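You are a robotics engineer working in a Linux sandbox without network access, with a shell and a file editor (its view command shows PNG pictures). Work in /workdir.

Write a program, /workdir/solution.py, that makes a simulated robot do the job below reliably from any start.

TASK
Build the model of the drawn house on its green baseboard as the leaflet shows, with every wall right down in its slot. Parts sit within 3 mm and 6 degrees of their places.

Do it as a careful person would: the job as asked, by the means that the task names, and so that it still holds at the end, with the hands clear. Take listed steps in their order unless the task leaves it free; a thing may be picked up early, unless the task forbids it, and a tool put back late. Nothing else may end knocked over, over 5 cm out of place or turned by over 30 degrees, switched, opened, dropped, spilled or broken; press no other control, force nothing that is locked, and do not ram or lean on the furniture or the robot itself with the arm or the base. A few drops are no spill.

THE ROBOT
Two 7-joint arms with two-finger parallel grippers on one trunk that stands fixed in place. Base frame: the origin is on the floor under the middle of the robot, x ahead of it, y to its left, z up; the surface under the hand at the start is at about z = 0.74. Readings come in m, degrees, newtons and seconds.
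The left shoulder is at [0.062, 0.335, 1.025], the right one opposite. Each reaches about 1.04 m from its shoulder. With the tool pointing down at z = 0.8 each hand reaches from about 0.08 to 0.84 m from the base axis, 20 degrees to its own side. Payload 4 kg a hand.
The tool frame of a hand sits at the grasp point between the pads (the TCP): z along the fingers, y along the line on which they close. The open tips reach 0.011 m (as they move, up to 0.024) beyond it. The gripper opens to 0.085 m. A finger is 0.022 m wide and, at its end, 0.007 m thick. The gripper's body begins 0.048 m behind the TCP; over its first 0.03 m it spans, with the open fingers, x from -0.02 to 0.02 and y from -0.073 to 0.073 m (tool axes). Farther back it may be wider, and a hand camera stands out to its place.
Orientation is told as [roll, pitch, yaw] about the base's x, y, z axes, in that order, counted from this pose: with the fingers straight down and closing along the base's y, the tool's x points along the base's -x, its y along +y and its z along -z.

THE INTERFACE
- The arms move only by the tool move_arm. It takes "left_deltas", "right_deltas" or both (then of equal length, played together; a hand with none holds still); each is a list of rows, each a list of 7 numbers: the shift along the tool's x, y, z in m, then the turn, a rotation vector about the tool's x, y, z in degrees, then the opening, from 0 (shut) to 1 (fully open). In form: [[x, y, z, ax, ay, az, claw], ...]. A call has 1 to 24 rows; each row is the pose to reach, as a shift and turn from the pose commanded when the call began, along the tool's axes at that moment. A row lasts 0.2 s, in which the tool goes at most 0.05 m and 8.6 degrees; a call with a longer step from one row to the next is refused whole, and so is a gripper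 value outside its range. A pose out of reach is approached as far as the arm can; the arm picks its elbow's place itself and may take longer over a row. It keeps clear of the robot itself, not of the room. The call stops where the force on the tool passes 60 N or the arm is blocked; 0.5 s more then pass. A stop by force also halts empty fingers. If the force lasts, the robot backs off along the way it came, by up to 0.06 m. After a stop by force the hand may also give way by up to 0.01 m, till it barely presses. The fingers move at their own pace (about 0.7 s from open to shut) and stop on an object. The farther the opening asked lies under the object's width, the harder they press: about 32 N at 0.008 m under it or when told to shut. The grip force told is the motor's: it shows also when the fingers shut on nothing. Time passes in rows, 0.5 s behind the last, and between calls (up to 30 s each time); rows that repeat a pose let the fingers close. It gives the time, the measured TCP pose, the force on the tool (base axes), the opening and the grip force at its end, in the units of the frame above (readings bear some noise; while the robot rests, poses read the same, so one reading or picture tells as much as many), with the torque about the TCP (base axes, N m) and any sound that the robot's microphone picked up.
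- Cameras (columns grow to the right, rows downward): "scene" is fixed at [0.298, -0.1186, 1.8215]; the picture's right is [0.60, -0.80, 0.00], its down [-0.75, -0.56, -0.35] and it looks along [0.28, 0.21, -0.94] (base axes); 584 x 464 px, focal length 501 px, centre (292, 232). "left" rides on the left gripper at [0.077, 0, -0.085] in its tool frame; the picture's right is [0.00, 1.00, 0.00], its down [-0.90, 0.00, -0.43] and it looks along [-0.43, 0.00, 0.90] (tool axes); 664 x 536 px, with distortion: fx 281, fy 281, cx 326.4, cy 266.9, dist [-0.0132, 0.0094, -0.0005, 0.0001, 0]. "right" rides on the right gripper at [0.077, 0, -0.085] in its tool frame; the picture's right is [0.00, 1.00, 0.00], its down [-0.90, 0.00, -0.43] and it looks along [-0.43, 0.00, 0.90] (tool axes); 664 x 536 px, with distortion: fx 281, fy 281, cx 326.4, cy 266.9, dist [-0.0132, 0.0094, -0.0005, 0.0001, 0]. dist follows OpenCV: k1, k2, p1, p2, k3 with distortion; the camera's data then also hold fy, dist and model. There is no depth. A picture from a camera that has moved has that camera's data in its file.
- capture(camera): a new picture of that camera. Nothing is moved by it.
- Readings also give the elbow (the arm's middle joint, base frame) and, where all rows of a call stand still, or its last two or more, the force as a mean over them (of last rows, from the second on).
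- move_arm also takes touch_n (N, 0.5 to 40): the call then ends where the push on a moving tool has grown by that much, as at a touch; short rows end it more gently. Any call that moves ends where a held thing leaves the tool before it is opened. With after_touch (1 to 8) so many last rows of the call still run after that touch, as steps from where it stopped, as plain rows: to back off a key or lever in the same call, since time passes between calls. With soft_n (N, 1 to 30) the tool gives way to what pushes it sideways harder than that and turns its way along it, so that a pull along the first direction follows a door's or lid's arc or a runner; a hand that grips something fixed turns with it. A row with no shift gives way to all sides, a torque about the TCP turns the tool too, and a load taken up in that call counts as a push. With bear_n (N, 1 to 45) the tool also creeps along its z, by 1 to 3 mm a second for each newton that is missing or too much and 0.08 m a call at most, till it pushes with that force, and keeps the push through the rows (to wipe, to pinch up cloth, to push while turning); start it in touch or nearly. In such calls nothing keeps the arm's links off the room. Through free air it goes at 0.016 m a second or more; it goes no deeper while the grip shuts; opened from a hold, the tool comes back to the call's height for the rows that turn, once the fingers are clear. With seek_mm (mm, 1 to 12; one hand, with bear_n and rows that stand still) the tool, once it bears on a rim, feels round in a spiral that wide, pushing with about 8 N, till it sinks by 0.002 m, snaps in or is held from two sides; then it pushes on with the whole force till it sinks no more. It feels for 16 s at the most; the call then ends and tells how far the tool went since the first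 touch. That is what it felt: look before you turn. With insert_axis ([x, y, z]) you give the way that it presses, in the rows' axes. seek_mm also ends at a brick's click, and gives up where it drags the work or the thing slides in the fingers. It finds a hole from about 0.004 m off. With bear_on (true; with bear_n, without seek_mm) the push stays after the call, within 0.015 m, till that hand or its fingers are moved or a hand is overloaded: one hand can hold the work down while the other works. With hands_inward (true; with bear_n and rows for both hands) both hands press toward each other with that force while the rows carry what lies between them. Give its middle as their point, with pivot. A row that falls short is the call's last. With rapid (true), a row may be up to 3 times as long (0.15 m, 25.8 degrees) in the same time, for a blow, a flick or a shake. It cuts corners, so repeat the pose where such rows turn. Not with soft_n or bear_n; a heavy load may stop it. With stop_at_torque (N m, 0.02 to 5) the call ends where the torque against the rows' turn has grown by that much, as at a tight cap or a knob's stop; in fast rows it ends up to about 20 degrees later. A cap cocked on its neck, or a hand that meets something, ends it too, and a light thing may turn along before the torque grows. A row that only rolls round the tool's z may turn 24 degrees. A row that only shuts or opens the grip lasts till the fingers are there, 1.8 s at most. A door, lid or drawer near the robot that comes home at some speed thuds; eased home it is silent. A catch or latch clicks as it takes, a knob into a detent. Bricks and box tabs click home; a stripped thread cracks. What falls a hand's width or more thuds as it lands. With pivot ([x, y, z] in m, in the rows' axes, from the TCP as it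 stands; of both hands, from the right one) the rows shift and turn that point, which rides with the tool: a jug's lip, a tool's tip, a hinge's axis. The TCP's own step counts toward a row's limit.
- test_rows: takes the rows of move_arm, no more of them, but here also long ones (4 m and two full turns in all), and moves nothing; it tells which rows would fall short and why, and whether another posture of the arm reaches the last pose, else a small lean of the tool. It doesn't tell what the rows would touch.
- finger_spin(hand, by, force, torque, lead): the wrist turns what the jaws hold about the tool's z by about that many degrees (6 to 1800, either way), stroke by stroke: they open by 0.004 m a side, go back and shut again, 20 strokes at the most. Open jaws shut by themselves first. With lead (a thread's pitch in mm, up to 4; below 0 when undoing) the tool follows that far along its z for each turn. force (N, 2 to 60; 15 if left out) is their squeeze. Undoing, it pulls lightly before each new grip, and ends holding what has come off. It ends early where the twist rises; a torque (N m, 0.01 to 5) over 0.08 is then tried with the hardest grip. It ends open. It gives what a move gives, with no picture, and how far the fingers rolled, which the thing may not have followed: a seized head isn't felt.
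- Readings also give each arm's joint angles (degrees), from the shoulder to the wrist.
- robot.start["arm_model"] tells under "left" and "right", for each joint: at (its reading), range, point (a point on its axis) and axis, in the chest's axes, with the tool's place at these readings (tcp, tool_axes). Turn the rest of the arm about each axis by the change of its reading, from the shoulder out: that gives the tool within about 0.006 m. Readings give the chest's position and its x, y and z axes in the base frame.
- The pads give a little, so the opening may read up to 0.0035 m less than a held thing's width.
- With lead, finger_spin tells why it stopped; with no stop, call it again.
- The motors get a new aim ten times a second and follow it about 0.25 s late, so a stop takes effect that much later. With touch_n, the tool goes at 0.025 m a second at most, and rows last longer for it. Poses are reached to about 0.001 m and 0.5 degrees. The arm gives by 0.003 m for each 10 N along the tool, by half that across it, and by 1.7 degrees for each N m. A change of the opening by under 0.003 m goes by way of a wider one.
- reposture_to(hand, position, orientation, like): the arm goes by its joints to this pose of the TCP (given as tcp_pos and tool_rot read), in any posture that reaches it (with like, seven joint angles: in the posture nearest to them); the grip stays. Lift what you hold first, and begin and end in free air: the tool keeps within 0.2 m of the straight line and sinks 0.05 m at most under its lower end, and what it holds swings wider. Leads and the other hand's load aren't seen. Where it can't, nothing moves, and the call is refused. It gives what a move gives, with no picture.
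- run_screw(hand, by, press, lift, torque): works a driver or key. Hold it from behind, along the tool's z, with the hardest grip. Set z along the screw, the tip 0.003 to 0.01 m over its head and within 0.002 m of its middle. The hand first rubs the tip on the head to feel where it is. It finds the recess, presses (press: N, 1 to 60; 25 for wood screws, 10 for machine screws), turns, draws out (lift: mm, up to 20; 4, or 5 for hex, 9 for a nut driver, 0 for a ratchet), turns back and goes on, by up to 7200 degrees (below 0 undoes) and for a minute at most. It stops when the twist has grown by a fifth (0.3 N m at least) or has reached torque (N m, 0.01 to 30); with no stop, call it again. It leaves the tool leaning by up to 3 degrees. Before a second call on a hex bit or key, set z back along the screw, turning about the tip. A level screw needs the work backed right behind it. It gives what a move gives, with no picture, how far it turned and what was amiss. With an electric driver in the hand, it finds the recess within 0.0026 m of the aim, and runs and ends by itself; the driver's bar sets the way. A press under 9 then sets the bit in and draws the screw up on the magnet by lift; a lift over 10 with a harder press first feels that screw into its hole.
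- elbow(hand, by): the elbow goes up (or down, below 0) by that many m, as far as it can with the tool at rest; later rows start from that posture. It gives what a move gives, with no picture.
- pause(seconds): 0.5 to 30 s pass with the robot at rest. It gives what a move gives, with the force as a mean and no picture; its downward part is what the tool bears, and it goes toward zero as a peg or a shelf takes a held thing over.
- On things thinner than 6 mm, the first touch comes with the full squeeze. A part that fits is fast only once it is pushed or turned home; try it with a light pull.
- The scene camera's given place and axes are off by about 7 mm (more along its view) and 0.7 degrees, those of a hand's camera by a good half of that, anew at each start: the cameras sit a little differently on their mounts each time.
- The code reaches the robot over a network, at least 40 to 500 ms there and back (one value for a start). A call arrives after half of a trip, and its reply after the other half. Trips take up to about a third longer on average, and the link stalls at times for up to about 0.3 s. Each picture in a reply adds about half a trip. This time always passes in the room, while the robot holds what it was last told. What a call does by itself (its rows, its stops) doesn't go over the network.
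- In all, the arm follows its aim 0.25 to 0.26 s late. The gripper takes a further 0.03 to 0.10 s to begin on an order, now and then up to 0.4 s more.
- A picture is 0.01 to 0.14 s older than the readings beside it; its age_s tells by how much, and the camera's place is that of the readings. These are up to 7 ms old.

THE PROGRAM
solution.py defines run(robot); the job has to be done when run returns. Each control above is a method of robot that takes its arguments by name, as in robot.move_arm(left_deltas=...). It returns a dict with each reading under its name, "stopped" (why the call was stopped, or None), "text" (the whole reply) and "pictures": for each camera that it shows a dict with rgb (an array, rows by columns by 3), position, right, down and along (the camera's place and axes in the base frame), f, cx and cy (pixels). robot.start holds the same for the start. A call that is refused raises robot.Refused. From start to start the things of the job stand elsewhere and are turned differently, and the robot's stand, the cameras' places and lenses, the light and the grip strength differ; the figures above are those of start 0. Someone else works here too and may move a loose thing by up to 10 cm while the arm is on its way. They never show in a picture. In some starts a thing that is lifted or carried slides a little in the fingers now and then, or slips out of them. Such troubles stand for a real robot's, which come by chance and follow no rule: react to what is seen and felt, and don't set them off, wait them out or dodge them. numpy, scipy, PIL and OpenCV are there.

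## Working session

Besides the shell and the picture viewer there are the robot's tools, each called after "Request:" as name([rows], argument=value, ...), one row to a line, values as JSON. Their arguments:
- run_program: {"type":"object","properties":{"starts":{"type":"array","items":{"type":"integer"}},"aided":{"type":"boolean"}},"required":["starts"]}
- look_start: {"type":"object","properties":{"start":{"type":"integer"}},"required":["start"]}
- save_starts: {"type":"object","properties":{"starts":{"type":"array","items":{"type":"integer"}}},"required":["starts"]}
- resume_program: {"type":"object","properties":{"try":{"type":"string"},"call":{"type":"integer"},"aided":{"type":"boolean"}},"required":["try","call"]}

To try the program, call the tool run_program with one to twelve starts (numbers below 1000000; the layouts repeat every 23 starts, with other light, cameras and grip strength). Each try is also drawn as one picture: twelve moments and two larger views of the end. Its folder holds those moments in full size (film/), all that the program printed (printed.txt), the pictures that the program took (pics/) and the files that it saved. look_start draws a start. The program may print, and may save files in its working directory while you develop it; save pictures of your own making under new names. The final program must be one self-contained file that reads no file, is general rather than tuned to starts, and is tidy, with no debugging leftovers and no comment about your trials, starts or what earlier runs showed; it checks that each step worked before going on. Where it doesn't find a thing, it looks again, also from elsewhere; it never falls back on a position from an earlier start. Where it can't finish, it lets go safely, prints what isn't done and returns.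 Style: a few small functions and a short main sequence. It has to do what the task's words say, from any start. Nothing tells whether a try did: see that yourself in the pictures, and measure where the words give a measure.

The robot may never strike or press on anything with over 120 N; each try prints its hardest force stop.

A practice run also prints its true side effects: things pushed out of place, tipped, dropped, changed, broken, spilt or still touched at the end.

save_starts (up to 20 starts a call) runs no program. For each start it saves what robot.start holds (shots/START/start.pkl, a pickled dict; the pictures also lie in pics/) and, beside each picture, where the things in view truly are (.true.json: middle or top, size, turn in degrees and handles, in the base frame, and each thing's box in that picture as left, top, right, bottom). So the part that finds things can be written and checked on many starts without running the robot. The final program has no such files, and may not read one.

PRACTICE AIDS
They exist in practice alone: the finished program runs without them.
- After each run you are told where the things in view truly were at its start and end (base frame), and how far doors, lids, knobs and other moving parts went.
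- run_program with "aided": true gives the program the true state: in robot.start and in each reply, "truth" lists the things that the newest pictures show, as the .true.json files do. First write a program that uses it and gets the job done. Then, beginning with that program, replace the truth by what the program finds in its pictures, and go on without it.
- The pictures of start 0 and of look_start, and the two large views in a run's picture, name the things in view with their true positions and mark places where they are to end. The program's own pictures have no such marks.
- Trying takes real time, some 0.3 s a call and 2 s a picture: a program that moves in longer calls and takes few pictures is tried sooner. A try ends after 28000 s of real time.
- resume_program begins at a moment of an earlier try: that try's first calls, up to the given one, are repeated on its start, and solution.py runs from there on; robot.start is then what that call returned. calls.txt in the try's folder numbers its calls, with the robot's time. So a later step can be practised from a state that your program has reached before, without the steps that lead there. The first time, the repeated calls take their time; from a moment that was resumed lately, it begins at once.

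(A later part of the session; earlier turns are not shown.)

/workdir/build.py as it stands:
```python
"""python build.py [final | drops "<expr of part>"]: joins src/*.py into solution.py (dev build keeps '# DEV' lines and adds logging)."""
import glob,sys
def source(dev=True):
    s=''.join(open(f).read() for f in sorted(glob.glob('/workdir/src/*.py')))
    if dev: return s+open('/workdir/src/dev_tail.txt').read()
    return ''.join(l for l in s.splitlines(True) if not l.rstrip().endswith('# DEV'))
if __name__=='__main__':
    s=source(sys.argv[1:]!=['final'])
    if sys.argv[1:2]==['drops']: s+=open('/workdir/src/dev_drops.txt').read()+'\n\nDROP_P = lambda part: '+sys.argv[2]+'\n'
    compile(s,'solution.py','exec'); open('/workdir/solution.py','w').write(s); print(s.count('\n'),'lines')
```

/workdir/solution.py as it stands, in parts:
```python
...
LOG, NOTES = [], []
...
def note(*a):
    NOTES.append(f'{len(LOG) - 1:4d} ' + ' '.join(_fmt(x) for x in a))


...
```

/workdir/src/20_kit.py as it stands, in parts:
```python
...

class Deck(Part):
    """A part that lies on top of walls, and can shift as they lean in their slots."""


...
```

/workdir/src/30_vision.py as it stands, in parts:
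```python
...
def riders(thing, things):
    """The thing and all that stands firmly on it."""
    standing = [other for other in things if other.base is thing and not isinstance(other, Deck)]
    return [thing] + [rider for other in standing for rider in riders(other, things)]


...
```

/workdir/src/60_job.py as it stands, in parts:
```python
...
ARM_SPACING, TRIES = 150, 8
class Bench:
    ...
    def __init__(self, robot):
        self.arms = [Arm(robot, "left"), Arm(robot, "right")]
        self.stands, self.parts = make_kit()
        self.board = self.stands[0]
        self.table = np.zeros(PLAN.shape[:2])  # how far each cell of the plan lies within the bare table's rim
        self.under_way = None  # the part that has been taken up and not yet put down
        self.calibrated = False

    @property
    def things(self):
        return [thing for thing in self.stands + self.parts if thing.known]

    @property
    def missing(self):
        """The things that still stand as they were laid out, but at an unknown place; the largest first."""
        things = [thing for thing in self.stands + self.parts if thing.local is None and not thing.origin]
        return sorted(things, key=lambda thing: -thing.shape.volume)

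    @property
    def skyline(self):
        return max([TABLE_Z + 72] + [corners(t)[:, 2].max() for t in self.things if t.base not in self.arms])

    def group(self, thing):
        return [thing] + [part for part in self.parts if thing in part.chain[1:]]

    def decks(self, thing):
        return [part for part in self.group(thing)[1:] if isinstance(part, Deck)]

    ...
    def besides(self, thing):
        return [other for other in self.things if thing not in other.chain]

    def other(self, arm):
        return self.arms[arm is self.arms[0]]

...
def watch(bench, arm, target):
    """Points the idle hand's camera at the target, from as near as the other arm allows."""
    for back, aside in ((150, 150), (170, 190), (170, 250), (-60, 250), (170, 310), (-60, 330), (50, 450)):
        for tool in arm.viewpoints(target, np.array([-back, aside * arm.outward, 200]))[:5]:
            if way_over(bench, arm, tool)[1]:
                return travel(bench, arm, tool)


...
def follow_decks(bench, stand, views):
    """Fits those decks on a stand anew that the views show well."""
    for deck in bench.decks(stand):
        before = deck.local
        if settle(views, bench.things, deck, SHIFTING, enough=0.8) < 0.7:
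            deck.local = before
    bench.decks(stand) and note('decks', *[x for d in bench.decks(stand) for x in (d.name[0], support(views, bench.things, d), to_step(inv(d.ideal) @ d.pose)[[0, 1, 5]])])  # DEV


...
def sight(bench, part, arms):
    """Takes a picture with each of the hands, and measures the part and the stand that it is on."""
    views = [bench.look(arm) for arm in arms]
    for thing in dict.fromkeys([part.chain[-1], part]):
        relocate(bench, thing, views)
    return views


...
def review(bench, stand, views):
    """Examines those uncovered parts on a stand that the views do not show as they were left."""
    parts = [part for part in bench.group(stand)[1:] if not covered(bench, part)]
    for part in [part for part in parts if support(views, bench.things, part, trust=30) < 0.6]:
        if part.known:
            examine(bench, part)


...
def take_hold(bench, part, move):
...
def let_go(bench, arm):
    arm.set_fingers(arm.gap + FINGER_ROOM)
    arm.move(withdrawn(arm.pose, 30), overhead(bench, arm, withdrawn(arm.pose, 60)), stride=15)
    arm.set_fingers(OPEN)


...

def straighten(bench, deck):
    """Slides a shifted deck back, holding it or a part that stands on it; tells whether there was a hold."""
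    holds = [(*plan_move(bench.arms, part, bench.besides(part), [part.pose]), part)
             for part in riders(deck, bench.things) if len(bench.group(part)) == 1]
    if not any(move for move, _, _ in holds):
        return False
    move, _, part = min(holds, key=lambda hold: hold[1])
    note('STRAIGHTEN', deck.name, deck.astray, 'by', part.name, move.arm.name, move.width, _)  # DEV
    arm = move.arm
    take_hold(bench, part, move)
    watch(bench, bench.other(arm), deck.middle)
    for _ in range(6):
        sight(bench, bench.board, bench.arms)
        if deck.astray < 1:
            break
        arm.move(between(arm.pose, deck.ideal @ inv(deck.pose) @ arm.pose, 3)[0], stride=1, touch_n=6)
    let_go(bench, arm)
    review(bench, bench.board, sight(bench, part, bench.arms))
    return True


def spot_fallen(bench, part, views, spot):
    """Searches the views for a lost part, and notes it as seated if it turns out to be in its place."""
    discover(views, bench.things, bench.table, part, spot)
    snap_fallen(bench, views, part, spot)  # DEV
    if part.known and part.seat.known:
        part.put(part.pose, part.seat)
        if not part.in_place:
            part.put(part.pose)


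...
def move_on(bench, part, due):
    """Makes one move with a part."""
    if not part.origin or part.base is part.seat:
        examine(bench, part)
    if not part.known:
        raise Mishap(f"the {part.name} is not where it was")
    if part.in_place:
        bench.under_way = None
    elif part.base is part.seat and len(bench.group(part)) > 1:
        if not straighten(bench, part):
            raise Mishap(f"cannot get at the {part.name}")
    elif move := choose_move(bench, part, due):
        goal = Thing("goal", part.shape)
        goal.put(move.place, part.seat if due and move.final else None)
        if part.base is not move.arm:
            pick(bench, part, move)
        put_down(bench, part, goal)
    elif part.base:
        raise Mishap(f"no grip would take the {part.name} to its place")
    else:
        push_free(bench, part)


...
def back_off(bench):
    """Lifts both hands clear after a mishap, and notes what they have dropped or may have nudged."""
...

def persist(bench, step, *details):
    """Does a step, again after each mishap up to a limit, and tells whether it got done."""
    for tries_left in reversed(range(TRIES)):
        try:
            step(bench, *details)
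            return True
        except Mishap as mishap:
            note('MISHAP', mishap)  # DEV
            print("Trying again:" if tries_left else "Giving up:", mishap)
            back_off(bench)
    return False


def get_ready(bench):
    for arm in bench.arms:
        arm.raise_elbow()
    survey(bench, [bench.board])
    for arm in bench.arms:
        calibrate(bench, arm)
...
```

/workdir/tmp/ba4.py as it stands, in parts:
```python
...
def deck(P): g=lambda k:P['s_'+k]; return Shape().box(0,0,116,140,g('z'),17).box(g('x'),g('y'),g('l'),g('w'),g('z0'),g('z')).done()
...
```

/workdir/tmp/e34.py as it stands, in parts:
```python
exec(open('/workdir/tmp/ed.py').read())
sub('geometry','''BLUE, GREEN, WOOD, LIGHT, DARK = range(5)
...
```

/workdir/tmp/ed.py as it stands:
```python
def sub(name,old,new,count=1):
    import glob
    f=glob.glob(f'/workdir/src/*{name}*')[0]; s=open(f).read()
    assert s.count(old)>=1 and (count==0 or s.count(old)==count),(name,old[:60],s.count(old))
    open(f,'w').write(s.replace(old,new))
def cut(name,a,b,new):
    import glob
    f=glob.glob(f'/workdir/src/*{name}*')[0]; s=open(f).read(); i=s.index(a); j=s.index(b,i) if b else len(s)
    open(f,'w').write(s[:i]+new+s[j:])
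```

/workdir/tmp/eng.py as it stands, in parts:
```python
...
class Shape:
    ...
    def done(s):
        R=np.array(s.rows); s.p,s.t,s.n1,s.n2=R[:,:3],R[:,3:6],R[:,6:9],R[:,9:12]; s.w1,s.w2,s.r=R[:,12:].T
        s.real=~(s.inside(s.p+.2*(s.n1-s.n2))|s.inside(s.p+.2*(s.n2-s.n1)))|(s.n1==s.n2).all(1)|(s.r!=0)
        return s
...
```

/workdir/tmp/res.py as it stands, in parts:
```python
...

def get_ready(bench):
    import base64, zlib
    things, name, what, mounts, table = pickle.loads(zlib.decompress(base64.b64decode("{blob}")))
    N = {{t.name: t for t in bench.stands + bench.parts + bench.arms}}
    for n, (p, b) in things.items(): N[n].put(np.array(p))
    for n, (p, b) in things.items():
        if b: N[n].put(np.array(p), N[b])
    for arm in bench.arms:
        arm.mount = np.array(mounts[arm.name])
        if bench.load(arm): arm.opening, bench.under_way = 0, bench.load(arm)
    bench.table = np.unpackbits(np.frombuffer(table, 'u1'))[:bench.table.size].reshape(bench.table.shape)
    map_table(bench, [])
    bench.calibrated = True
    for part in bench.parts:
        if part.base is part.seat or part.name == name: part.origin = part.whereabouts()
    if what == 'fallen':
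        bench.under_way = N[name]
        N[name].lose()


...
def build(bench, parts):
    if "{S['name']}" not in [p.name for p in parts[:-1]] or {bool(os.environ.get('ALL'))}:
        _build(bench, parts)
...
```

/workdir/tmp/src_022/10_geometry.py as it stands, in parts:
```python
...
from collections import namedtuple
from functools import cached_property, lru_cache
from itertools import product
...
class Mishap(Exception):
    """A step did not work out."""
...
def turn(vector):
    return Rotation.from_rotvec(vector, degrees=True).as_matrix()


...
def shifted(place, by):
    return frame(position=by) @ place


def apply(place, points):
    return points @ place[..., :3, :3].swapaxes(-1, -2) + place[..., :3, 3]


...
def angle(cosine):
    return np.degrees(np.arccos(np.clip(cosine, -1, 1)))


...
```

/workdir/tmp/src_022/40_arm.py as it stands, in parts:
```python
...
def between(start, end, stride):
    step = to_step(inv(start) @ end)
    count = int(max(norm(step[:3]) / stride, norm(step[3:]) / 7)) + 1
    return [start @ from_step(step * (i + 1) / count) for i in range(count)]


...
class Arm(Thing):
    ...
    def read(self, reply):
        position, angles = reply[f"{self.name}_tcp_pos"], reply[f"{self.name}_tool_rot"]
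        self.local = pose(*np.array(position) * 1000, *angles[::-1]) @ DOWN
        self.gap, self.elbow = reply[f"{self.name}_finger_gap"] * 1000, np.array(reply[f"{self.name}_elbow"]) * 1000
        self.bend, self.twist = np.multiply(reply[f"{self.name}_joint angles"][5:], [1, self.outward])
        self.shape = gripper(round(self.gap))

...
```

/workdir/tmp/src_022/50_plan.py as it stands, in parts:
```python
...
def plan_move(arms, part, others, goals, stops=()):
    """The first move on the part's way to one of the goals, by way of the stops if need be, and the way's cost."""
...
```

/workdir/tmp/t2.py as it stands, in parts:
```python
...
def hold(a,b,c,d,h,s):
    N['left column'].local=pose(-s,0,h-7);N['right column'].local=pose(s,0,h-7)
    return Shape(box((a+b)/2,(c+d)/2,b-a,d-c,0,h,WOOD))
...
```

```bash
cd /workdir; cp -r src tmp/src_023; cat > tmp/e24.py <<'EOF'
exec(open('/workdir/tmp/ed.py').read())
cut('20_kit','''    @property
    def in_place(self):''','''

class Deck(Part)''','''    @property
    def offset(self):
        return apply(self.local, self.shape.middle) - apply(self.places[0], self.shape.middle)

    @property
    def right_down(self):
        return self.base is self.seat and self.offset[2] < 1.5 and angle(self.local[2, 2]) < 3

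    @property
    def in_place(self):
        return self.right_down and norm(self.offset[:2]) < 3
''')
sub('60_job','SHIFTING, enough=0.8) < 0.7:','SHIFTING, enough=0.8) < 0.55:')
cut('60_job','def straighten(bench, deck):','def spot_fallen(','''def straighten(bench, deck):
    """Eases a shifted deck back in small hops, if it or a part that stands on it can be gripped."""
    holds = [(*plan_move(bench.arms, part, bench.besides(part), [part.pose]), part)
             for part in riders(deck, bench.things) if len(bench.group(part)) == 1]
    if not any(move for move, _, _ in holds):
        return
    move, _, part = min(holds, key=lambda hold: hold[1])
    note('STRAIGHTEN', deck.name, deck.astray, 'by', part.name, move.arm.name, move.width, _)  # DEV
    arm, before = move.arm, np.inf
    take_hold(bench, part, move)
    watch(bench, bench.other(arm), deck.middle)
    sight(bench, bench.board, bench.arms)
    while 0.8 < deck.astray < before - 0.3:
        before, nearer = deck.astray, between(arm.pose, deck.ideal @ inv(deck.pose) @ arm.pose, 4)[0]
        arm.move(shifted(arm.pose, 1.5 * Z), shifted(nearer, 1.5 * Z), nearer, stride=1, touch_n=6)
        sight(bench, bench.board, bench.arms)
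    let_go(bench, arm)
    review(bench, bench.board, sight(bench, part, bench.arms))
    note('STRAIGHTENED', deck.name, deck.astray)  # DEV


''')
sub('60_job','''    elif part.base is part.seat and len(bench.group(part)) > 1:
        if not straighten(bench, part):
            raise Mishap(f"cannot get at the {part.name}")
''','''    elif part.right_down or len(bench.group(part)) > 1:
        straighten(bench, part)
        if not part.in_place:
            raise Mishap(f"the {part.name} does not lie straight")
''')
cut('60_job','def persist(bench, step, *details):','def get_ready(','''def persist(bench, step, *details):
    """Does a step, again after each mishap unless they keep coming, and tells whether it got done."""
    mishaps, hopeful = [], True
    while hopeful:
        try:
            step(bench, *details)
            return True
        except Mishap as mishap:
            note('MISHAP', mishap)  # DEV
            mishaps.append(str(mishap))
        hopeful = len(mishaps) < TRIES and mishaps.count(mishaps[-1]) < TRIES / 2
        print("Trying again:" if hopeful else "Giving up:", mishaps[-1])
        with suppress(Mishap):
            back_off(bench)
    return False


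''')
sub('10_geo','from functools import','from contextlib import suppress\nfrom functools import')
EOF
python tmp/e24.py
cat > src/dev_shove.txt <<'EOF'


# deliberate shoves, to practise the straightening
_insert, _SHOVE = insert, {}


def insert(bench, arm, part, goal, depth):
    _insert(bench, arm, part, goal, depth)
    if not _SHOVE:
        rng = np.random.default_rng(int(abs(LOG[0][2]['left_ft_force'][0] * 10) + LOG[0][2]['right_tcp_pos'][0] * 1e4))
        _SHOVE.update({n: rng.uniform(0, 360) for n in rng.choice(['wing deck', 'porch deck', 'low glazed wall', 'long upper wall', 'wing storey', 'wing roof', 'main roof', 'a', 'b', 'c', 'd', 'e'], 2, replace=False)}, z=0)
    if goal.base and part.name in _SHOVE:
        way = turn(Z * _SHOVE.pop(part.name))[:, 0]
        note('SHOVE', part.name, way)
        print('shove', part.name)
        arm.move(shifted(arm.pose, 3.5 * way + 0.5 * Z), stride=1, touch_n=8)
EOF
python - <<'EOF'
s=open('/workdir/build.py').read()
s=s.replace("    compile(s,","    if sys.argv[1:2]==['shove']: s+=open('/workdir/src/dev_shove.txt').read()\n    compile(s,")
open('/workdir/build.py','w').write(s)
EOF
python build.py shove; awk 'length>120 && !/# DEV/' src/*.py; diff <(cat tmp/src_023/*.py) <(cat src/*.py) | head -120
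```

```text
1756 lines
7a8
> from contextlib import suppress
322a324,331
>     def offset(self):
>         return apply(self.local, self.shape.middle) - apply(self.places[0], self.shape.middle)
> 
>     @property
>     def right_down(self):
>         return self.base is self.seat and self.offset[2] < 1.5 and angle(self.local[2, 2]) < 3
> 
>     @property
324,327c333
<         if self.base is not self.seat:
<             return False
<         offset = apply(self.local, self.shape.middle) - apply(self.places[0], self.shape.middle)
<         return norm(offset[:2]) < 2.5 and offset[2] < 1.5 and angle(self.local[2, 2]) < 3
---
>         return self.right_down and norm(self.offset[:2]) < 3
1241c1247
<         if settle(views, bench.things, deck, SHIFTING, enough=0.8) < 0.7:
---
>         if settle(views, bench.things, deck, SHIFTING, enough=0.8) < 0.55:
1456c1462
<     """Slides a shifted deck back, holding it or a part that stands on it; tells whether there was a hold."""
---
>     """Eases a shifted deck back in small hops, if it or a part that stands on it can be gripped."""
1460c1466
<         return False
---
>         return
1463c1469
<     arm = move.arm
---
>     arm, before = move.arm, np.inf
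1466c1472,1475
<     for _ in range(6):
---
>     sight(bench, bench.board, bench.arms)
>     while 0.8 < deck.astray < before - 0.3:
>         before, nearer = deck.astray, between(arm.pose, deck.ideal @ inv(deck.pose) @ arm.pose, 4)[0]
>         arm.move(shifted(arm.pose, 1.5 * Z), shifted(nearer, 1.5 * Z), nearer, stride=1, touch_n=6)
1468,1470d1476
<         if deck.astray < 1:
<             break
<         arm.move(between(arm.pose, deck.ideal @ inv(deck.pose) @ arm.pose, 3)[0], stride=1, touch_n=6)
1473c1479
<     return True
---
>     note('STRAIGHTENED', deck.name, deck.astray)  # DEV
1549,1551c1555,1558
<     elif part.base is part.seat and len(bench.group(part)) > 1:
<         if not straighten(bench, part):
<             raise Mishap(f"cannot get at the {part.name}")
---
>     elif part.right_down or len(bench.group(part)) > 1:
>         straighten(bench, part)
>         if not part.in_place:
>             raise Mishap(f"the {part.name} does not lie straight")
1603,1604c1610,1612
<     """Does a step, again after each mishap up to a limit, and tells whether it got done."""
<     for tries_left in reversed(range(TRIES)):
---
>     """Does a step, again after each mishap unless they keep coming, and tells whether it got done."""
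>     mishaps, hopeful = [], True
>     while hopeful:
1610c1618,1621
<             print("Trying again:" if tries_left else "Giving up:", mishap)
---
>             mishaps.append(str(mishap))
>         hopeful = len(mishaps) < TRIES and mishaps.count(mishaps[-1]) < TRIES / 2
>         print("Trying again:" if hopeful else "Giving up:", mishaps[-1])
>         with suppress(Mishap):
```

Request:
run_program(starts=[151,152,153,154,155,156,157,158])

```text
start 151: the program ran to its end; ended at 1057 s after 531 calls; force stops 0; side effects: none; picture: runs/024_start151/film.png
truly, at the start (base frame, m): model baseboard middle [0.705, 0.063, 0.749], turned -90.0 degrees; arched door wall middle [0.681, 0.291, 0.777], turned -86.0 degrees; arched window wall middle [0.531, 0.282, 0.777], turned -86.0 degrees; tall glazed wall middle [0.581, 0.285, 0.777], turned -86.0 degrees; short plain wall middle [0.781, 0.298, 0.777], turned -86.0 degrees; long plain wall middle [0.624, 0.41, 0.777], turned -86.0 degrees; wing end wall middle [0.631, 0.288, 0.777], turned -86.0 degrees; wing back wall middle [0.673, 0.413, 0.777], turned -86.0 degrees; wing window wall middle [0.524, 0.404, 0.777], turned -86.0 degrees; short upper wall middle [0.773, 0.419, 0.774], turned -86.0 degrees; long upper wall middle [0.723, 0.416, 0.774], turned -86.0 degrees; low glazed wall middle [0.731, 0.295, 0.774], turned -86.0 degrees; long boarded wall middle [0.574, 0.407, 0.774], turned -86.0 degrees; porch column middle [0.564, 0.122, 0.777], turned -85.0 degrees; porch column middle [0.568, 0.072, 0.777], turned -85.0 degrees; model staircase middle [0.567, 0.202, 0.766], turned -162.0 degrees
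truly, at the end (base frame, m): model baseboard middle [0.69, 0.064, 0.749], turned -94.0 degrees; arched window wall middle [0.672, 0.032, 0.781], turned -94.0 degrees; short plain wall middle [0.713, 0.048, 0.781], turned 176.0 degrees; wing end wall middle [0.731, 0.167, 0.781], turned -4.0 degrees; wing back wall middle [0.749, 0.111, 0.781], turned -94.0 degrees; wing window wall middle [0.705, 0.113, 0.781], turned 86.0 degrees; short upper wall middle [0.714, 0.048, 0.845], turned 176.0 degrees; long boarded wall middle [0.67, 0.003, 0.844], turned 86.0 degrees; porch column middle [0.632, 0.047, 0.781], turned -93.0 degrees; porch column middle [0.627, -0.036, 0.781], turned -94.0 degrees; porch deck middle [0.688, 0.001, 0.826], turned -94.0 degrees; wing canopy middle [0.719, 0.118, 0.823], turned -94.0 degrees; wing upper storey middle [0.728, 0.11, 0.844], turned -94.0 degrees; skylight roof middle [0.728, 0.11, 0.87], turned 86.0 degrees; water tank roof middle [0.711, 0.001, 0.883], turned 86.0 degrees
shove porch deck
shove main roof
The house is built.
calls 532 pics 198 cpu 177

start 152: the program ran to its end; ended at 1120 s after 537 calls; force stops 0; side effects: none; picture: runs/024_start152/film.png
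truly, at the start (base frame, m): model baseboard middle [0.654, -0.031, 0.749], turned -80.0 degrees; arched door wall middle [0.655, 0.212, 0.777], turned -98.0 degrees; arched window wall middle [0.507, 0.232, 0.777], turned -98.0 degrees; tall glazed wall middle [0.556, 0.225, 0.777], turned -98.0 degrees; short plain wall middle [0.755, 0.198, 0.777], turned -98.0 degrees; long plain wall middle [0.623, 0.339, 0.777], turned -98.0 degrees; wing end wall middle [0.606, 0.219, 0.777], turned -98.0 degrees; wing back wall middle [0.672, 0.333, 0.777], turned -98.0 degrees; wing window wall middle [0.524, 0.353, 0.777], turned -98.0 degrees; short upper wall middle [0.771, 0.319, 0.774], turned -98.0 degrees; long upper wall middle [0.722, 0.326, 0.774], turned -98.0 degrees; low glazed wall middle [0.705, 0.205, 0.774], turned -98.0 degrees; long boarded wall middle [0.573, 0.346, 0.774], turned -98.0 degrees; porch column middle [0.514, 0.087, 0.777], turned -96.0 degrees; porch column middle [0.509, 0.037, 0.777], turned -96.0 degrees; model staircase middle [0.776, -0.227, 0.766], turned 71.0 degrees
truly, at the end (base frame, m): model baseboard middle [0.655, -0.031, 0.749], turned -80.0 degrees; arched window wall middle [0.644, -0.067, 0.781], turned -80.0 degrees; short plain wall middle [0.68, -0.041, 0.781], turned 10.0 degrees; short upper wall middle [0.68, -0.041, 0.845], turned -170.0 degrees; long upper wall middle [0.728, -0.081, 0.844], turned 100.0 degrees; long boarded wall middle [0.65, -0.096, 0.844], turned 100.0 degrees; porch column middle [0.603, -0.061, 0.781], turned -103.0 degrees; porch deck middle [0.667, -0.093, 0.826], turned -80.0 degrees; wing canopy middle [0.669, 0.029, 0.823], turned -80.0 degrees; wing upper storey middle [0.679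, 0.024, 0.844], turned -80.0 degrees; skylight roof middle [0.678, 0.025, 0.87], turned 100.0 degrees; water tank roof middle [0.689, -0.087, 0.883], turned 100.0 degrees
shove wing deck
shove porch deck
The house is built.
calls 538 pics 201 cpu 228

start 153: the program ran to its end; ended at 934 s after 501 calls; force stops 0; side effects: none; picture: runs/024_start153/film.png
truly, at the start (base frame, m): model baseboard middle [0.634, -0.054, 0.749], turned -89.0 degrees; arched door wall middle [0.643, 0.186, 0.777], turned -85.0 degrees; arched window wall middle [0.493, 0.173, 0.777], turned -85.0 degrees; tall glazed wall middle [0.543, 0.177, 0.777], turned -85.0 degrees; short plain wall middle [0.742, 0.195, 0.777], turned -85.0 degrees; long plain wall middle [0.582, 0.303, 0.777], turned -85.0 degrees; wing end wall middle [0.593, 0.182, 0.777], turned -85.0 degrees; wing back wall middle [0.632, 0.308, 0.777], turned -85.0 degrees; wing window wall middle [0.482, 0.294, 0.777], turned -85.0 degrees; short upper wall middle [0.731, 0.317, 0.774], turned -85.0 degrees; long upper wall middle [0.682, 0.312, 0.774], turned -85.0 degrees; low glazed wall middle [0.692, 0.191, 0.774], turned -85.0 degrees; long boarded wall middle [0.532, 0.299, 0.774], turned -85.0 degrees; porch column middle [0.511, -0.035, 0.777], turned -99.0 degrees; porch column middle [0.503, -0.084, 0.777], turned -99.0 degrees; model staircase middle [0.773, -0.215, 0.766], turned -81.0 degrees
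truly, at the end (base frame, m): model baseboard middle [0.634, -0.054, 0.749], turned -89.0 degrees; arched window wall middle [0.618, -0.088, 0.781], turned -89.0 degrees; short plain wall middle [0.658, -0.068, 0.781], turned 1.0 degrees; wing window wall middle [0.645, -0.003, 0.781], turned -89.0 degrees; short upper wall middle [0.657, -0.069, 0.844], turned 1.0 degrees; long upper wall middle [0.697, -0.116, 0.844], turned 91.0 degrees; long boarded wall middle [0.618, -0.118, 0.844], turned -89.0 degrees; porch column middle [0.578, -0.076, 0.781], turned -89.0 degrees; porch column middle [0.579, -0.159, 0.781], turned -103.0 degrees; porch deck middle [0.635, -0.117, 0.826], turned -89.0 degrees; wing canopy middle [0.658, 0.002, 0.823], turned -89.0 degrees; wing upper storey middle [0.667, -0.004, 0.844], turned 91.0 degrees; skylight roof middle [0.667, -0.004, 0.87], turned -89.0 degrees; water tank roof middle [0.657, -0.116, 0.882], turned -89.0 degrees
shove low glazed wall
shove wing storey
The house is built.
calls 502 pics 186 cpu 127

start 154: the program ran to its end; ended at 1226 s after 603 calls; force stops 0; side effects: none; picture: runs/024_start154/film.png
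truly, at the start (base frame, m): model baseboard middle [0.722, -0.017, 0.749], turned -89.0 degrees; arched door wall middle [0.677, 0.239, 0.777], turned -88.0 degrees; arched window wall middle [0.527, 0.232, 0.777], turned -88.0 degrees; tall glazed wall middle [0.577, 0.234, 0.777], turned -88.0 degrees; short plain wall middle [0.777, 0.243, 0.777], turned -88.0 degrees; long plain wall middle [0.622, 0.358, 0.777], turned -88.0 degrees; wing end wall middle [0.627, 0.236, 0.777], turned -88.0 degrees; wing back wall middle [0.671, 0.36, 0.777], turned -88.0 degrees; wing window wall middle [0.522, 0.354, 0.777], turned -88.0 degrees; short upper wall middle [0.771, 0.365, 0.774], turned -88.0 degrees; long upper wall middle [0.721, 0.363, 0.774], turned -88.0 degrees; low glazed wall middle [0.727, 0.241, 0.774], turned -88.0 degrees; long boarded wall middle [0.572, 0.356, 0.774], turned -88.0 degrees; porch column middle [0.597, 0.043, 0.777], turned -108.0 degrees; porch column middle [0.582, -0.005, 0.777], turned -108.0 degrees; model staircase middle [0.531, -0.038, 0.766], turned 93.0 degrees
truly, at the end (base frame, m): model baseboard middle [0.706, -0.016, 0.749], turned -94.0 degrees; arched window wall middle [0.688, -0.048, 0.781], turned -94.0 degrees; short plain wall middle [0.729, -0.032, 0.781], turned -3.0 degrees; wing window wall middle [0.721, 0.033, 0.781], turned -94.0 degrees; short upper wall middle [0.729, -0.032, 0.844], turned 176.0 degrees; long boarded wall middle [0.686, -0.077, 0.845], turned -94.0 degrees; porch column middle [0.649, -0.033, 0.781], turned -94.0 degrees; porch column middle [0.644, -0.117, 0.781], turned -116.0 degrees; porch deck middle [0.704, -0.079, 0.826], turned -94.0 degrees; wing canopy middle [0.735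, 0.038, 0.823], turned -93.0 degrees; wing upper storey middle [0.744, 0.03, 0.844], turned -93.0 degrees; skylight roof middle [0.744, 0.03, 0.87], turned -93.0 degrees; water tank roof middle [0.726, -0.079, 0.883], turned 87.0 degrees
Trying again: the fingers missed the wing deck
shove long upper wall
The house is built.
calls 604 pics 221 cpu 205

start 155: the program ran to its end; ended at 1025 s after 495 calls; force stops 0; side effects: none; picture: runs/024_start155/film.png
truly, at the start (base frame, m): model baseboard middle [0.65, 0.006, 0.749], turned -87.0 degrees; arched door wall middle [0.656, 0.222, 0.777], turned -99.0 degrees; arched window wall middle [0.508, 0.246, 0.777], turned -99.0 degrees; tall glazed wall middle [0.558, 0.238, 0.777], turned -99.0 degrees; short plain wall middle [0.755, 0.205, 0.777], turned -99.0 degrees; long plain wall middle [0.627, 0.35, 0.777], turned -99.0 degrees; wing end wall middle [0.607, 0.23, 0.777], turned -99.0 degrees; wing back wall middle [0.676, 0.342, 0.777], turned -99.0 degrees; wing window wall middle [0.528, 0.366, 0.777], turned -99.0 degrees; short upper wall middle [0.775, 0.326, 0.774], turned -99.0 degrees; long upper wall middle [0.726, 0.334, 0.774], turned -99.0 degrees; low glazed wall middle [0.706, 0.214, 0.774], turned -99.0 degrees; long boarded wall middle [0.578, 0.358, 0.774], turned -99.0 degrees; porch column middle [0.511, 0.073, 0.777], turned -80.0 degrees; porch column middle [0.52, 0.024, 0.777], turned -80.0 degrees; model staircase middle [0.474, -0.044, 0.766], turned -45.0 degrees
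truly, at the end (base frame, m): model baseboard middle [0.65, 0.006, 0.749], turned -87.0 degrees; arched window wall middle [0.636, -0.028, 0.781], turned -88.0 degrees; short plain wall middle [0.675, -0.007, 0.781], turned 3.0 degrees; wing window wall middle [0.66, 0.057, 0.781], turned 92.0 degrees; short upper wall middle [0.674, -0.008, 0.844], turned -178.0 degrees; long upper wall middle [0.717, -0.054, 0.844], turned 93.0 degrees; long boarded wall middle [0.637, -0.058, 0.844], turned 92.0 degrees; porch column middle [0.595, -0.016, 0.781], turned -87.0 degrees; porch column middle [0.6, -0.1, 0.781], turned -110.0 degrees; porch deck middle [0.655, -0.057, 0.826], turned -87.0 degrees; wing canopy middle [0.673, 0.063, 0.823], turned -87.0 degrees; wing upper storey middle [0.682, 0.056, 0.844], turned -87.0 degrees; skylight roof middle [0.683, 0.056, 0.87], turned -87.0 degrees; water tank roof middle [0.677, -0.055, 0.882], turned 92.0 degrees
shove wing roof
The house is built.
calls 496 pics 183 cpu 191

start 156: the program ran to its end; ended at 1101 s after 537 calls; force stops 0; side effects: none; picture: runs/024_start156/film.png
truly, at the start (base frame, m): model baseboard middle [0.693, -0.044, 0.749], turned -93.0 degrees; arched door wall middle [0.646, 0.21, 0.777], turned -81.0 degrees; arched window wall middle [0.498, 0.186, 0.777], turned -81.0 degrees; tall glazed wall middle [0.548, 0.194, 0.777], turned -81.0 degrees; short plain wall middle [0.745, 0.226, 0.777], turned -81.0 degrees; long plain wall middle [0.577, 0.322, 0.777], turned -81.0 degrees; wing end wall middle [0.597, 0.202, 0.777], turned -81.0 degrees; wing back wall middle [0.626, 0.33, 0.777], turned -81.0 degrees; wing window wall middle [0.478, 0.306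, 0.777], turned -81.0 degrees; short upper wall middle [0.725, 0.347, 0.774], turned -81.0 degrees; long upper wall middle [0.676, 0.339, 0.774], turned -81.0 degrees; low glazed wall middle [0.696, 0.218, 0.774], turned -81.0 degrees; long boarded wall middle [0.528, 0.314, 0.774], turned -81.0 degrees; porch column middle [0.505, 0.041, 0.777], turned -77.0 degrees; porch column middle [0.516, -0.008, 0.777], turned -77.0 degrees; model staircase middle [0.488, -0.087, 0.766], turned -134.0 degrees
truly, at the end (base frame, m): model baseboard middle [0.694, -0.044, 0.749], turned -94.0 degrees; arched window wall middle [0.676, -0.076, 0.781], turned 86.0 degrees; short plain wall middle [0.717, -0.06, 0.781], turned -4.0 degrees; wing window wall middle [0.709, 0.006, 0.781], turned 86.0 degrees; short upper wall middle [0.717, -0.059, 0.844], turned -4.0 degrees; low glazed wall middle [0.711, -0.155, 0.844], turned -4.0 degrees; long boarded wall middle [0.675, -0.105, 0.844], turned 86.0 degrees; porch column middle [0.637, -0.061, 0.781], turned -94.0 degrees; porch column middle [0.631, -0.145, 0.781], turned -94.0 degrees; porch deck middle [0.693, -0.106, 0.826], turned -93.0 degrees; wing canopy middle [0.722, 0.01, 0.823], turned -94.0 degrees; wing upper storey middle [0.731, 0.002, 0.844], turned 86.0 degrees; skylight roof middle [0.731, 0.002, 0.87], turned -94.0 degrees; water tank roof middle [0.714, -0.108, 0.882], turned 86.0 degrees
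Trying again: the arched window wall met something on its way down
shove wing storey
The house is built.
calls 538 pics 197 cpu 151

start 157: the program ran to its end; ended at 1893 s after 866 calls; force stops 0; side effects: none; picture: runs/024_start157/film.png
truly, at the start (base frame, m): model baseboard middle [0.716, 0.1, 0.749], turned -87.0 degrees; arched door wall middle [0.728, 0.342, 0.777], turned -88.0 degrees; arched window wall middle [0.578, 0.337, 0.777], turned -88.0 degrees; tall glazed wall middle [0.628, 0.339, 0.777], turned -88.0 degrees; short plain wall middle [0.828, 0.345, 0.777], turned -88.0 degrees; long plain wall middle [0.674, 0.462, 0.777], turned -88.0 degrees; wing end wall middle [0.678, 0.341, 0.777], turned -88.0 degrees; wing back wall middle [0.724, 0.464, 0.777], turned -88.0 degrees; wing window wall middle [0.574, 0.459, 0.777], turned -88.0 degrees; short upper wall middle [0.824, 0.467, 0.774], turned -88.0 degrees; long upper wall middle [0.774, 0.466, 0.774], turned -88.0 degrees; low glazed wall middle [0.778, 0.344, 0.774], turned -88.0 degrees; long boarded wall middle [0.624, 0.461, 0.774], turned -88.0 degrees; porch column middle [0.53, 0.178, 0.777], turned -91.0 degrees; porch column middle [0.529, 0.128, 0.777], turned -91.0 degrees; model staircase middle [0.576, 0.106, 0.766], turned 97.0 degrees
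truly, at the end (base frame, m): model baseboard middle [0.697, 0.098, 0.749], turned -83.0 degrees; arched window wall middle [0.685, 0.064, 0.781], turned -83.0 degrees; short plain wall middle [0.723, 0.088, 0.782], turned -172.0 degrees; short upper wall middle [0.723, 0.088, 0.844], turned -173.0 degrees; long upper wall middle [0.769, 0.046, 0.845], turned 97.0 degrees; long boarded wall middle [0.689, 0.035, 0.844], turned 98.0 degrees; porch column middle [0.644, 0.071, 0.781], turned -105.0 degrees; porch deck middle [0.707, 0.037, 0.826], turned -83.0 degrees; wing canopy middle [0.715, 0.157, 0.823], turned -82.0 degrees; wing upper storey middle [0.724, 0.152, 0.844], turned -82.0 degrees; skylight roof middle [0.725, 0.152, 0.87], turned -83.0 degrees; water tank roof middle [0.729, 0.039, 0.882], turned 97.0 degrees
shove wing deck
The house is built.
calls 867 pics 329 cpu 327

start 158: the program ran to its end; ended at 995 s after 515 calls; force stops 0; side effects: none; picture: runs/024_start158/film.png
truly, at the start (base frame, m): model baseboard middle [0.715, -0.088, 0.749], turned -86.0 degrees; arched door wall middle [0.681, 0.132, 0.777], turned -88.0 degrees; arched window wall middle [0.532, 0.127, 0.777], turned -88.0 degrees; tall glazed wall middle [0.582, 0.128, 0.777], turned -88.0 degrees; short plain wall middle [0.781, 0.135, 0.777], turned -88.0 degrees; long plain wall middle [0.627, 0.252, 0.777], turned -88.0 degrees; wing end wall middle [0.632, 0.13, 0.777], turned -88.0 degrees; wing back wall middle [0.677, 0.254, 0.777], turned -88.0 degrees; wing window wall middle [0.528, 0.249, 0.777], turned -88.0 degrees; short upper wall middle [0.777, 0.257, 0.774], turned -88.0 degrees; long upper wall middle [0.727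, 0.255, 0.774], turned -88.0 degrees; low glazed wall middle [0.731, 0.133, 0.774], turned -88.0 degrees; long boarded wall middle [0.577, 0.25, 0.774], turned -88.0 degrees; porch column middle [0.465, -0.142, 0.777], turned -88.0 degrees; porch column middle [0.466, -0.192, 0.777], turned -88.0 degrees; model staircase middle [0.629, -0.272, 0.766], turned 90.0 degrees
truly, at the end (base frame, m): model baseboard middle [0.688, -0.087, 0.749], turned -93.0 degrees; arched window wall middle [0.67, -0.12, 0.781], turned -93.0 degrees; short plain wall middle [0.711, -0.102, 0.781], turned -3.0 degrees; wing window wall middle [0.702, -0.038, 0.781], turned 87.0 degrees; short upper wall middle [0.712, -0.102, 0.844], turned -3.0 degrees; long boarded wall middle [0.669, -0.148, 0.844], turned -93.0 degrees; porch column middle [0.627, -0.188, 0.781], turned -93.0 degrees; porch column middle [0.63, -0.105, 0.781], turned -93.0 degrees; porch deck middle [0.687, -0.149, 0.826], turned -93.0 degrees; wing canopy middle [0.715, -0.032, 0.823], turned -93.0 degrees; wing upper storey middle [0.724, -0.04, 0.844], turned 87.0 degrees; skylight roof middle [0.724, -0.04, 0.87], turned -93.0 degrees; water tank roof middle [0.709, -0.15, 0.882], turned -93.0 degrees
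shove main roof
The house is built.
calls 516 pics 188 cpu 126
```

```bash
cd /workdir; ls runs/024_start151; for d in runs/024*; do echo "== $d"; grep -E 'SHOVE|STRAIGHT|MISHAP|MOVED' $d/notes.txt | cut -c1-120; grep decks $d/notes.txt | tail -1; done
```

```text
calls.txt
film
film.png
log.pkl
notes.txt
pics
printed.txt
snaps.pkl
solution.py
== runs/024_start151
 315 SHOVE porch deck [0.72 -0.69 0.00]
 326 STRAIGHTEN porch deck 4.97 by porch deck right 24 1.01
 345 STRAIGHTENED porch deck 0.57
 495 SHOVE main roof [0.89 -0.45 0.00]
 506 STRAIGHTEN main roof 5.66 by main roof left 24 0.74
 529 STRAIGHTENED main roof 1.74
 529 decks w 0.87 [0.67 0.80 0.09] p 0.78 [0.39 0.10 -0.53] m 0.81 [-0.78 1.47 0.04]
== runs/024_start152
 290 SHOVE wing deck [-0.99 0.12 0.00]
 314 SHOVE porch deck [0.86 0.50 0.00]
 320 STRAIGHTEN porch deck 2.26 by porch deck right 24 0.30
 339 STRAIGHTENED porch deck 0.79
 379 STRAIGHTEN porch deck 2.07 by low glazed wall right 8 0.03
 399 STRAIGHTENED porch deck 0.68
 516 STRAIGHTEN main roof 1.88 by main roof right 24 0.26
 535 STRAIGHTENED main roof 0.76
 535 decks w 0.88 [-1.05 -0.34 0.20] p 0.81 [0.99 -0.12 0.45] m 0.83 [0.31 -0.56 0.24]
== runs/024_start153
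 326 SHOVE low glazed wall [-0.99 -0.17 0.00]
 391 STRAIGHTEN wing deck 1.92 by wing deck right 14 0.93
 408 STRAIGHTENED wing deck 0.65
 429 SHOVE wing storey [-0.83 -0.56 0.00]
 435 STRAIGHTEN wing deck 1.92 by wing storey right 52 1.22
 451 STRAIGHTENED wing deck 0.59
 499 decks w 0.92 [-0.49 -0.08 0.16] p 0.87 [0.73 -0.95 0.15] m 0.95 [-0.66 1.25 0.23]
== runs/024_start154
 296 MISHAP the fingers missed the wing deck
 369 STRAIGHTEN wing deck 2.10 by wing deck left 56 3.03
 393 STRAIGHTENED wing deck 0.76
 471 SHOVE long upper wall [-0.32 0.95 0.00]
 477 STRAIGHTEN porch deck 2.94 by long boarded wall right 8 0.05
 498 STRAIGHTENED porch deck 0.23
 498 STRAIGHTEN wing deck 2.27 by wing deck left 14 4.45
 512 STRAIGHTENED wing deck 1.06
 560 STRAIGHTEN wing deck 2.07 by wing roof left 36 1.08
 577 STRAIGHTENED wing deck 0.48
 601 decks w 0.92 [-0.10 0.37 0.14] p 0.89 [0.06 0.17 0.27] m 0.90 [-0.75 0.67 0.46]
== runs/024_start155
 439 SHOVE wing roof [-1.00 0.08 0.00]
 445 STRAIGHTEN wing deck 2.23 by wing roof left 16 0.27
 470 STRAIGHTENED wing deck 0.83
 493 decks w 0.76 [0.33 0.48 0.45] p 0.85 [0.72 -0.55 -0.06] m 0.79 [0.07 0.50 -0.30]
== runs/024_start156
 135 MISHAP the arched window wall met something on its way down
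 430 STRAIGHTEN porch deck 1.82 by low glazed wall right 8 0.03
 446 STRAIGHTENED porch deck 0.66
 465 SHOVE wing storey [-0.39 0.92 0.00]
 471 STRAIGHTEN wing deck 2.75 by wing storey right 52 3.14
 488 STRAIGHTENED wing deck 0.48
 535 decks w 0.93 [0.73 -0.06 -0.35] p 0.89 [0.03 0.25 0.17] m 0.96 [0.20 0.40 -0.19]
== runs/024_start157
 315 SHOVE wing deck [-0.69 -0.73 0.00]
 326 STRAIGHTEN wing deck 3.61 by wing deck left 14 0.84
 345 STRAIGHTENED wing deck 0.88
 409 STRAIGHTEN porch deck 1.87 by low glazed wall right 8 0.54
 429 STRAIGHTENED porch deck 0.97
 517 STRAIGHTEN porch deck 2.05 by long boarded wall left 8 0.16
 531 STRAIGHTENED porch deck 0.75
 792 STRAIGHTEN wing deck 3.88 by wing roof left 16 0.28
 817 STRAIGHTENED wing deck 1.74
 817 STRAIGHTEN porch deck 2.46 by long boarded wall left 8 0.16
 840 STRAIGHTENED porch deck 0.79
 864 decks w 0.77 [1.09 0.08 -0.02] p 0.80 [0.05 0.41 -0.02] m 0.87 [0.62 -0.11 0.15]
== runs/024_start158
 491 SHOVE main roof [-0.57 -0.82 0.00]
 497 STRAIGHTEN main roof 3.17 by main roof right 24 0.25
 513 STRAIGHTENED main roof 0.84
 513 decks w 0.94 [0.18 -0.40 0.23] p 0.88 [-0.35 0.45 -0.48] m 0.96 [-0.32 0.78 0.08]
```

```bash
cd /workdir; cat > tmp/judge.py <<'EOF'
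"""paste 'truly, at the end' numbers: board x y turn; then name x y ..."""
import sys,numpy as np
N=dict(pd=(62,2),wc=(-55.75,25),st=(-49,34),sr=(-49,34),wr=(62,24),su=(14,24),lb=(62,-16),lu=(62,64),lg=(110,24),c1=(20,-56),c2=(104,-56),sp=(14,24),aw=(33,-16),ww=(-50.5,12))
for l in sys.stdin:
    w=l.split()
    if not w: continue
    b=np.array(w[1:3],float); P={w[i]:np.array(w[i+1:i+3],float) for i in range(4,len(w),3)}
    def err(a):
        c,s=np.cos(np.radians(a)),np.sin(np.radians(a)); R=np.array([[c,-s],[s,c]])
        return {k:(p-b)@R-N[k] for k,p in P.items()}
    a=min(float(w[3])+np.linspace(-.5,.5,11),key=lambda a:sum((e**2).sum() for e in err(a).values()))
    print(w[0],' '.join(f'{k}:{np.linalg.norm(e):.1f}' for k,e in err(a).items()))
EOF
python tmp/judge.py <<'EOF'
151 690 64 -94 su 714 48 lb 670 3 c1 632 47 c2 627 -36 pd 688 1 wc 719 118 st 728 110 sr 728 110 wr 711 1
152 655 -31 -80 su 680 -41 lu 728 -81 lb 650 -96 c1 603 -61 pd 667 -93 wc 669 29 st 679 24 sr 678 25 wr 689 -87
153 634 -54 -89 su 657 -69 lu 697 -116 lb 618 -118 c1 578 -76 c2 579 -159 pd 635 -117 wc 658 2 st 667 -4 sr 667 -4 wr 657 -116
154 706 -16 -94 su 729 -32 lb 686 -77 c1 649 -33 c2 644 -117 pd 704 -79 wc 735 38 st 744 30 sr 744 30 wr 726 -79
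155 650 6 -87 su 674 -8 lu 717 -54 lb 637 -58 c1 595 -16 c2 600 -100 pd 655 -57 wc 673 63 st 682 56 sr 683 56 wr 677 -55
156 694 -44 -94 su 717 -59 lg 711 -155 lb 675 -105 c1 637 -61 c2 631 -145 pd 693 -106 wc 722 10 st 731 2 sr 731 2 wr 714 -108
157 697 98 -83 su 723 88 lu 769 46 lb 689 35 c1 644 71 pd 707 37 wc 715 157 st 724 152 sr 725 152 wr 729 39
158 688 -87 -93 su 712 -102 lb 669 -148 c2 627 -188 c1 630 -105 pd 687 -149 wc 715 -32 st 724 -40 sr 724 -40 wr 709 -150
EOF
```

```text
151 su:1.1 lb:0.2 c1:1.1 c2:0.2 pd:1.0 wc:0.4 st:1.0 sr:1.0 wr:1.2
152 su:1.2 lu:1.1 lb:1.2 c1:0.6 pd:1.7 wc:0.9 st:1.0 sr:2.4 wr:1.0
153 su:1.6 lu:1.6 lb:1.9 c1:1.5 c2:0.5 pd:1.8 wc:0.5 st:0.9 sr:0.9 wr:1.6
154 su:0.5 lb:0.2 c1:0.7 c2:1.0 pd:1.0 wc:0.5 st:1.1 sr:1.1 wr:0.4
155 su:1.2 lu:0.9 lb:1.4 c1:0.4 c2:1.5 pd:1.2 wc:0.5 st:0.5 sr:1.2 wr:0.3
156 su:0.5 lg:0.4 lb:0.8 c1:0.5 c2:1.0 pd:0.8 wc:0.4 st:0.8 sr:0.8 wr:0.7
157 su:0.8 lu:1.2 lb:0.6 c1:0.2 pd:0.2 wc:0.7 st:1.0 sr:1.2 wr:0.7
158 su:0.7 lb:0.2 c2:0.3 c1:1.3 pd:0.1 wc:0.8 st:0.4 sr:0.4 wr:0.1
```

```bash
cd /workdir; python tmp/sum.py "024_start157" | cut -c1-230; awk '$1>=283 && $1<=312' runs/024_start154/notes.txt | grep -v decks | cut -c1-200
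```

```text
== 024_start157
50 s L16/15: r.84 m.85 m.82 D(0.3,0.1,0.6) r.94 b.92 P(0.1,0.0,-0.1,0.5°)
70 tgw L8/15: r.87 r.83 m.76(-0.0,1.4,-0.1°) m.77 D(0.4,-0.8,0.9) r.78 b.88 P(0.2,0.1,-0.0,0.3°)
90 spw L70/15: r.79 r.90 m.84 m.89 D(0.3,-0.7,-0.1) r.92 b.90 P(-0.3,-0.2,0.0,0.4°)
109 adw L8/8: r.82 r.88 m.91 m.90 D(0.3,-0.5,1.1) r.90 b.86 P(0.2,0.1,-0.1,0.2°)
129 aww L8/0: r.86 r.84 m.89 m.80 D(0.1,-0.4,0.4) r.91 b.83 P(-0.3,0.2,-0.0,0.1°)
148 lpw L8/30: r.89 r.94 m.86 m.91 D(0.8,0.6,0.2) r.95 b.91 P(0.2,0.0,-0.0,0.1°)
168 wew L8/0: r.88 r.89 m.86 m.91 D(-0.0,-0.2,0.5) r.89 b.81 P(0.1,-0.3,0.1,0.4°)
188 www L8/0: r.86 r.90 m.88(0.5,-1.4,-0.2°) m.93 D(-0.3,0.1,0.2) r.93 b.88 P(0.2,-0.7,-0.2,0.5°)
209 wbw L8/8: r.94 r.92 m.90 m.94 D(-0.1,0.1,0.7) r.96 b.88 P(0.0,0.0,-0.0,0.2°)
235 lc L14/0: r.89 r.76 m.80 m.66 D(-0.4,0.4,0.6) r.87 b.85 P(0.1,-0.0,-0.3,0.4°)
255 rc L14/0: r.93 r.82 m.69 m.71 D(-0.6,-0.6,0.5) r.82 b.79 P(-0.1,-0.1,-0.1,0.1°)
280 wd R14/22 VIA: r.97 m.67 m.73 D(-0.3,0.8,0.0) r.84 b.79 P(0.2,0.7,0.0,0.5°)
299 wd L14/0: r.96 m.84(-1.2,-1.2,0.1°) m.84 D(0.4,-0.2,-0.1) r.91 b.91 P(2.8,-1.1,-0.3,0.2°) r.95 r.92
349 pd R24/0 VIA: r.98 m.86 m.88 D(-0.9,-0.8,0.1) r.88 b.94 P(-1.4,-0.3,0.0,0.0°)
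369 pd L24/15: r.98 m.94 m.90 D(-0.1,0.8,0.4) r.91 b.90 P(0.1,1.2,-0.1,0.2°)
390 lgw L70/22: r.87 r.66 m.81 m.71(0.1,2.3,0.0°) D(0.4,0.5,2.2) r.65 b.84 P(-0.6,-0.8,-0.7,0.5°) r.91 r.66
429 suw L70/15: r.89 r.89 m.82 m.80 D(0.8,0.6,-0.6) r.96 b.96 P(-0.2,-0.2,-0.5,0.1°)
449 lbw L8/8: r.98 r.92 m.85(1.4,-0.6,0.1°) m.85 D(0.0,-1.1,-0.2) r.94 b.91 P(0.1,-0.4,-0.2,0.2°)
471 luw L8/30: r.99 r.94 m.83(-1.9,0.7,0.6°) m.90 D(0.7,0.6,0.2) r.88 b.88 P(0.3,0.0,-0.1,0.1°)
496 ws L52/38: r.95 m.94 m.97 D(-1.1,-0.4,0.5) r.86 b.85 P(1.5,-1.4,-1.5,0.5°) r.89 r.97
535 wr L16/38: r.95 m.90(-1.4,-0.6,-0.0°) m.93 D(-0.3,0.3,1.7) r.94 b.95 P(-0.8,0.7,1.8,0.5°)
560 wr L16/8: r.94 m.90 m.92 D(-0.6,0.8,1.4) r.95 b.96 P(-0.5,1.0,1.7,0.5°)
584 wr L16/8: r.95 m.93(-1.1,-1.6,0.1°) m.94 D(0.3,-1.3,8.7) m.94 D(-0.4,0.3,2.0) r.94 b.95 P(-0.5,0.5,1.7,0.5°)
617 wr L16/8: r.95 m.89 m.93 D(-0.6,0.3,1.8) r.95 b.94 P(-0.5,0.5,1.7,0.6°)
646 wr L16/8: r.94 m.92 m.93 D(-0.3,0.3,8.5) m.94 D(-0.2,-0.9,8.4) m.94 D(-0.4,0.7,1.7) r.95 b.97 P(-0.6,0.6,1.7,0.5°)
678 wr L16/8: r.96 m.93(0.2,-1.6,-0.3°) m.93 D(-0.0,-0.5,8.6) m.94 D(0.2,0.8,1.7) r.94 b.97 P(-0.6,0.6,1.7,0.5°)
711 wr L16/8: r.96 m.92 m.94 D(0.2,-0.3,8.9) m.95 D(-0.6,-0.0,1.8) r.94 b.95 P(-0.6,0.5,1.8,0.4°)
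739 wr L16/8: r.95 m.91 m.93 D(0.4,0.4,1.6) r.94 b.95 P(-0.5,0.6,1.6,0.4°)
768 wr L16/8: r.93 m.91(0.8,-1.3,-0.0°) m.94 D(0.2,0.1,2.0) r.95 b.96 P(-0.6,0.7,1.9,0.4°) r.95 r.96 r.92 r.94
844 mr R24/15: r.95 m.64 m.86 D(1.2,-0.7,0.1) r.87 b.96 P(0.6,-0.4,-0.3,0.1°)
 287 relocate baseboard 0.85 [706.38 -16.59 740.00 -0.00 -0.00 -93.73]
 287 relocate right column 0.88 [104.28 -55.71 10.71 0.14 -0.13 -22.50]
 287 placed right column [0.14 0.37 -0.29 0.16 -0.10 -0.00]
 291 recognise wing deck [0.86 0.66 0.35 0.15 0.07 0.07] [790.78 -268.18 740.00 -0.00 -0.00 -107.70]
 291 plan wing deck right w 14 final True cost 3.31 lean 30.00 [734.84 37.31 807.00 -0.00 -0.00 -93.76]
 293 relocate wing deck 0.96 [790.42 -267.84 740.00 -0.00 -0.00 -107.70]
 296 at grip [0.14 0.14 1.14 0.10 0.00 0.00] 0.10
 296 MISHAP the fingers missed the wing deck
 305 recognise wing deck [0.76 0.43 0.26 0.07 0.07 0.05] [850.62 -191.66 740.00 -0.00 -0.00 -109.51]
 305 plan wing deck right w 56 final True cost 3.59 lean 30.00 [734.84 37.31 807.00 -0.00 -0.00 -93.76]
 307 relocate wing deck 0.95 [850.36 -191.72 740.00 -0.00 -0.00 -109.57]
 310 at grip [1.54 -1.00 -0.48 -0.16 -0.00 0.29] 55.90
```

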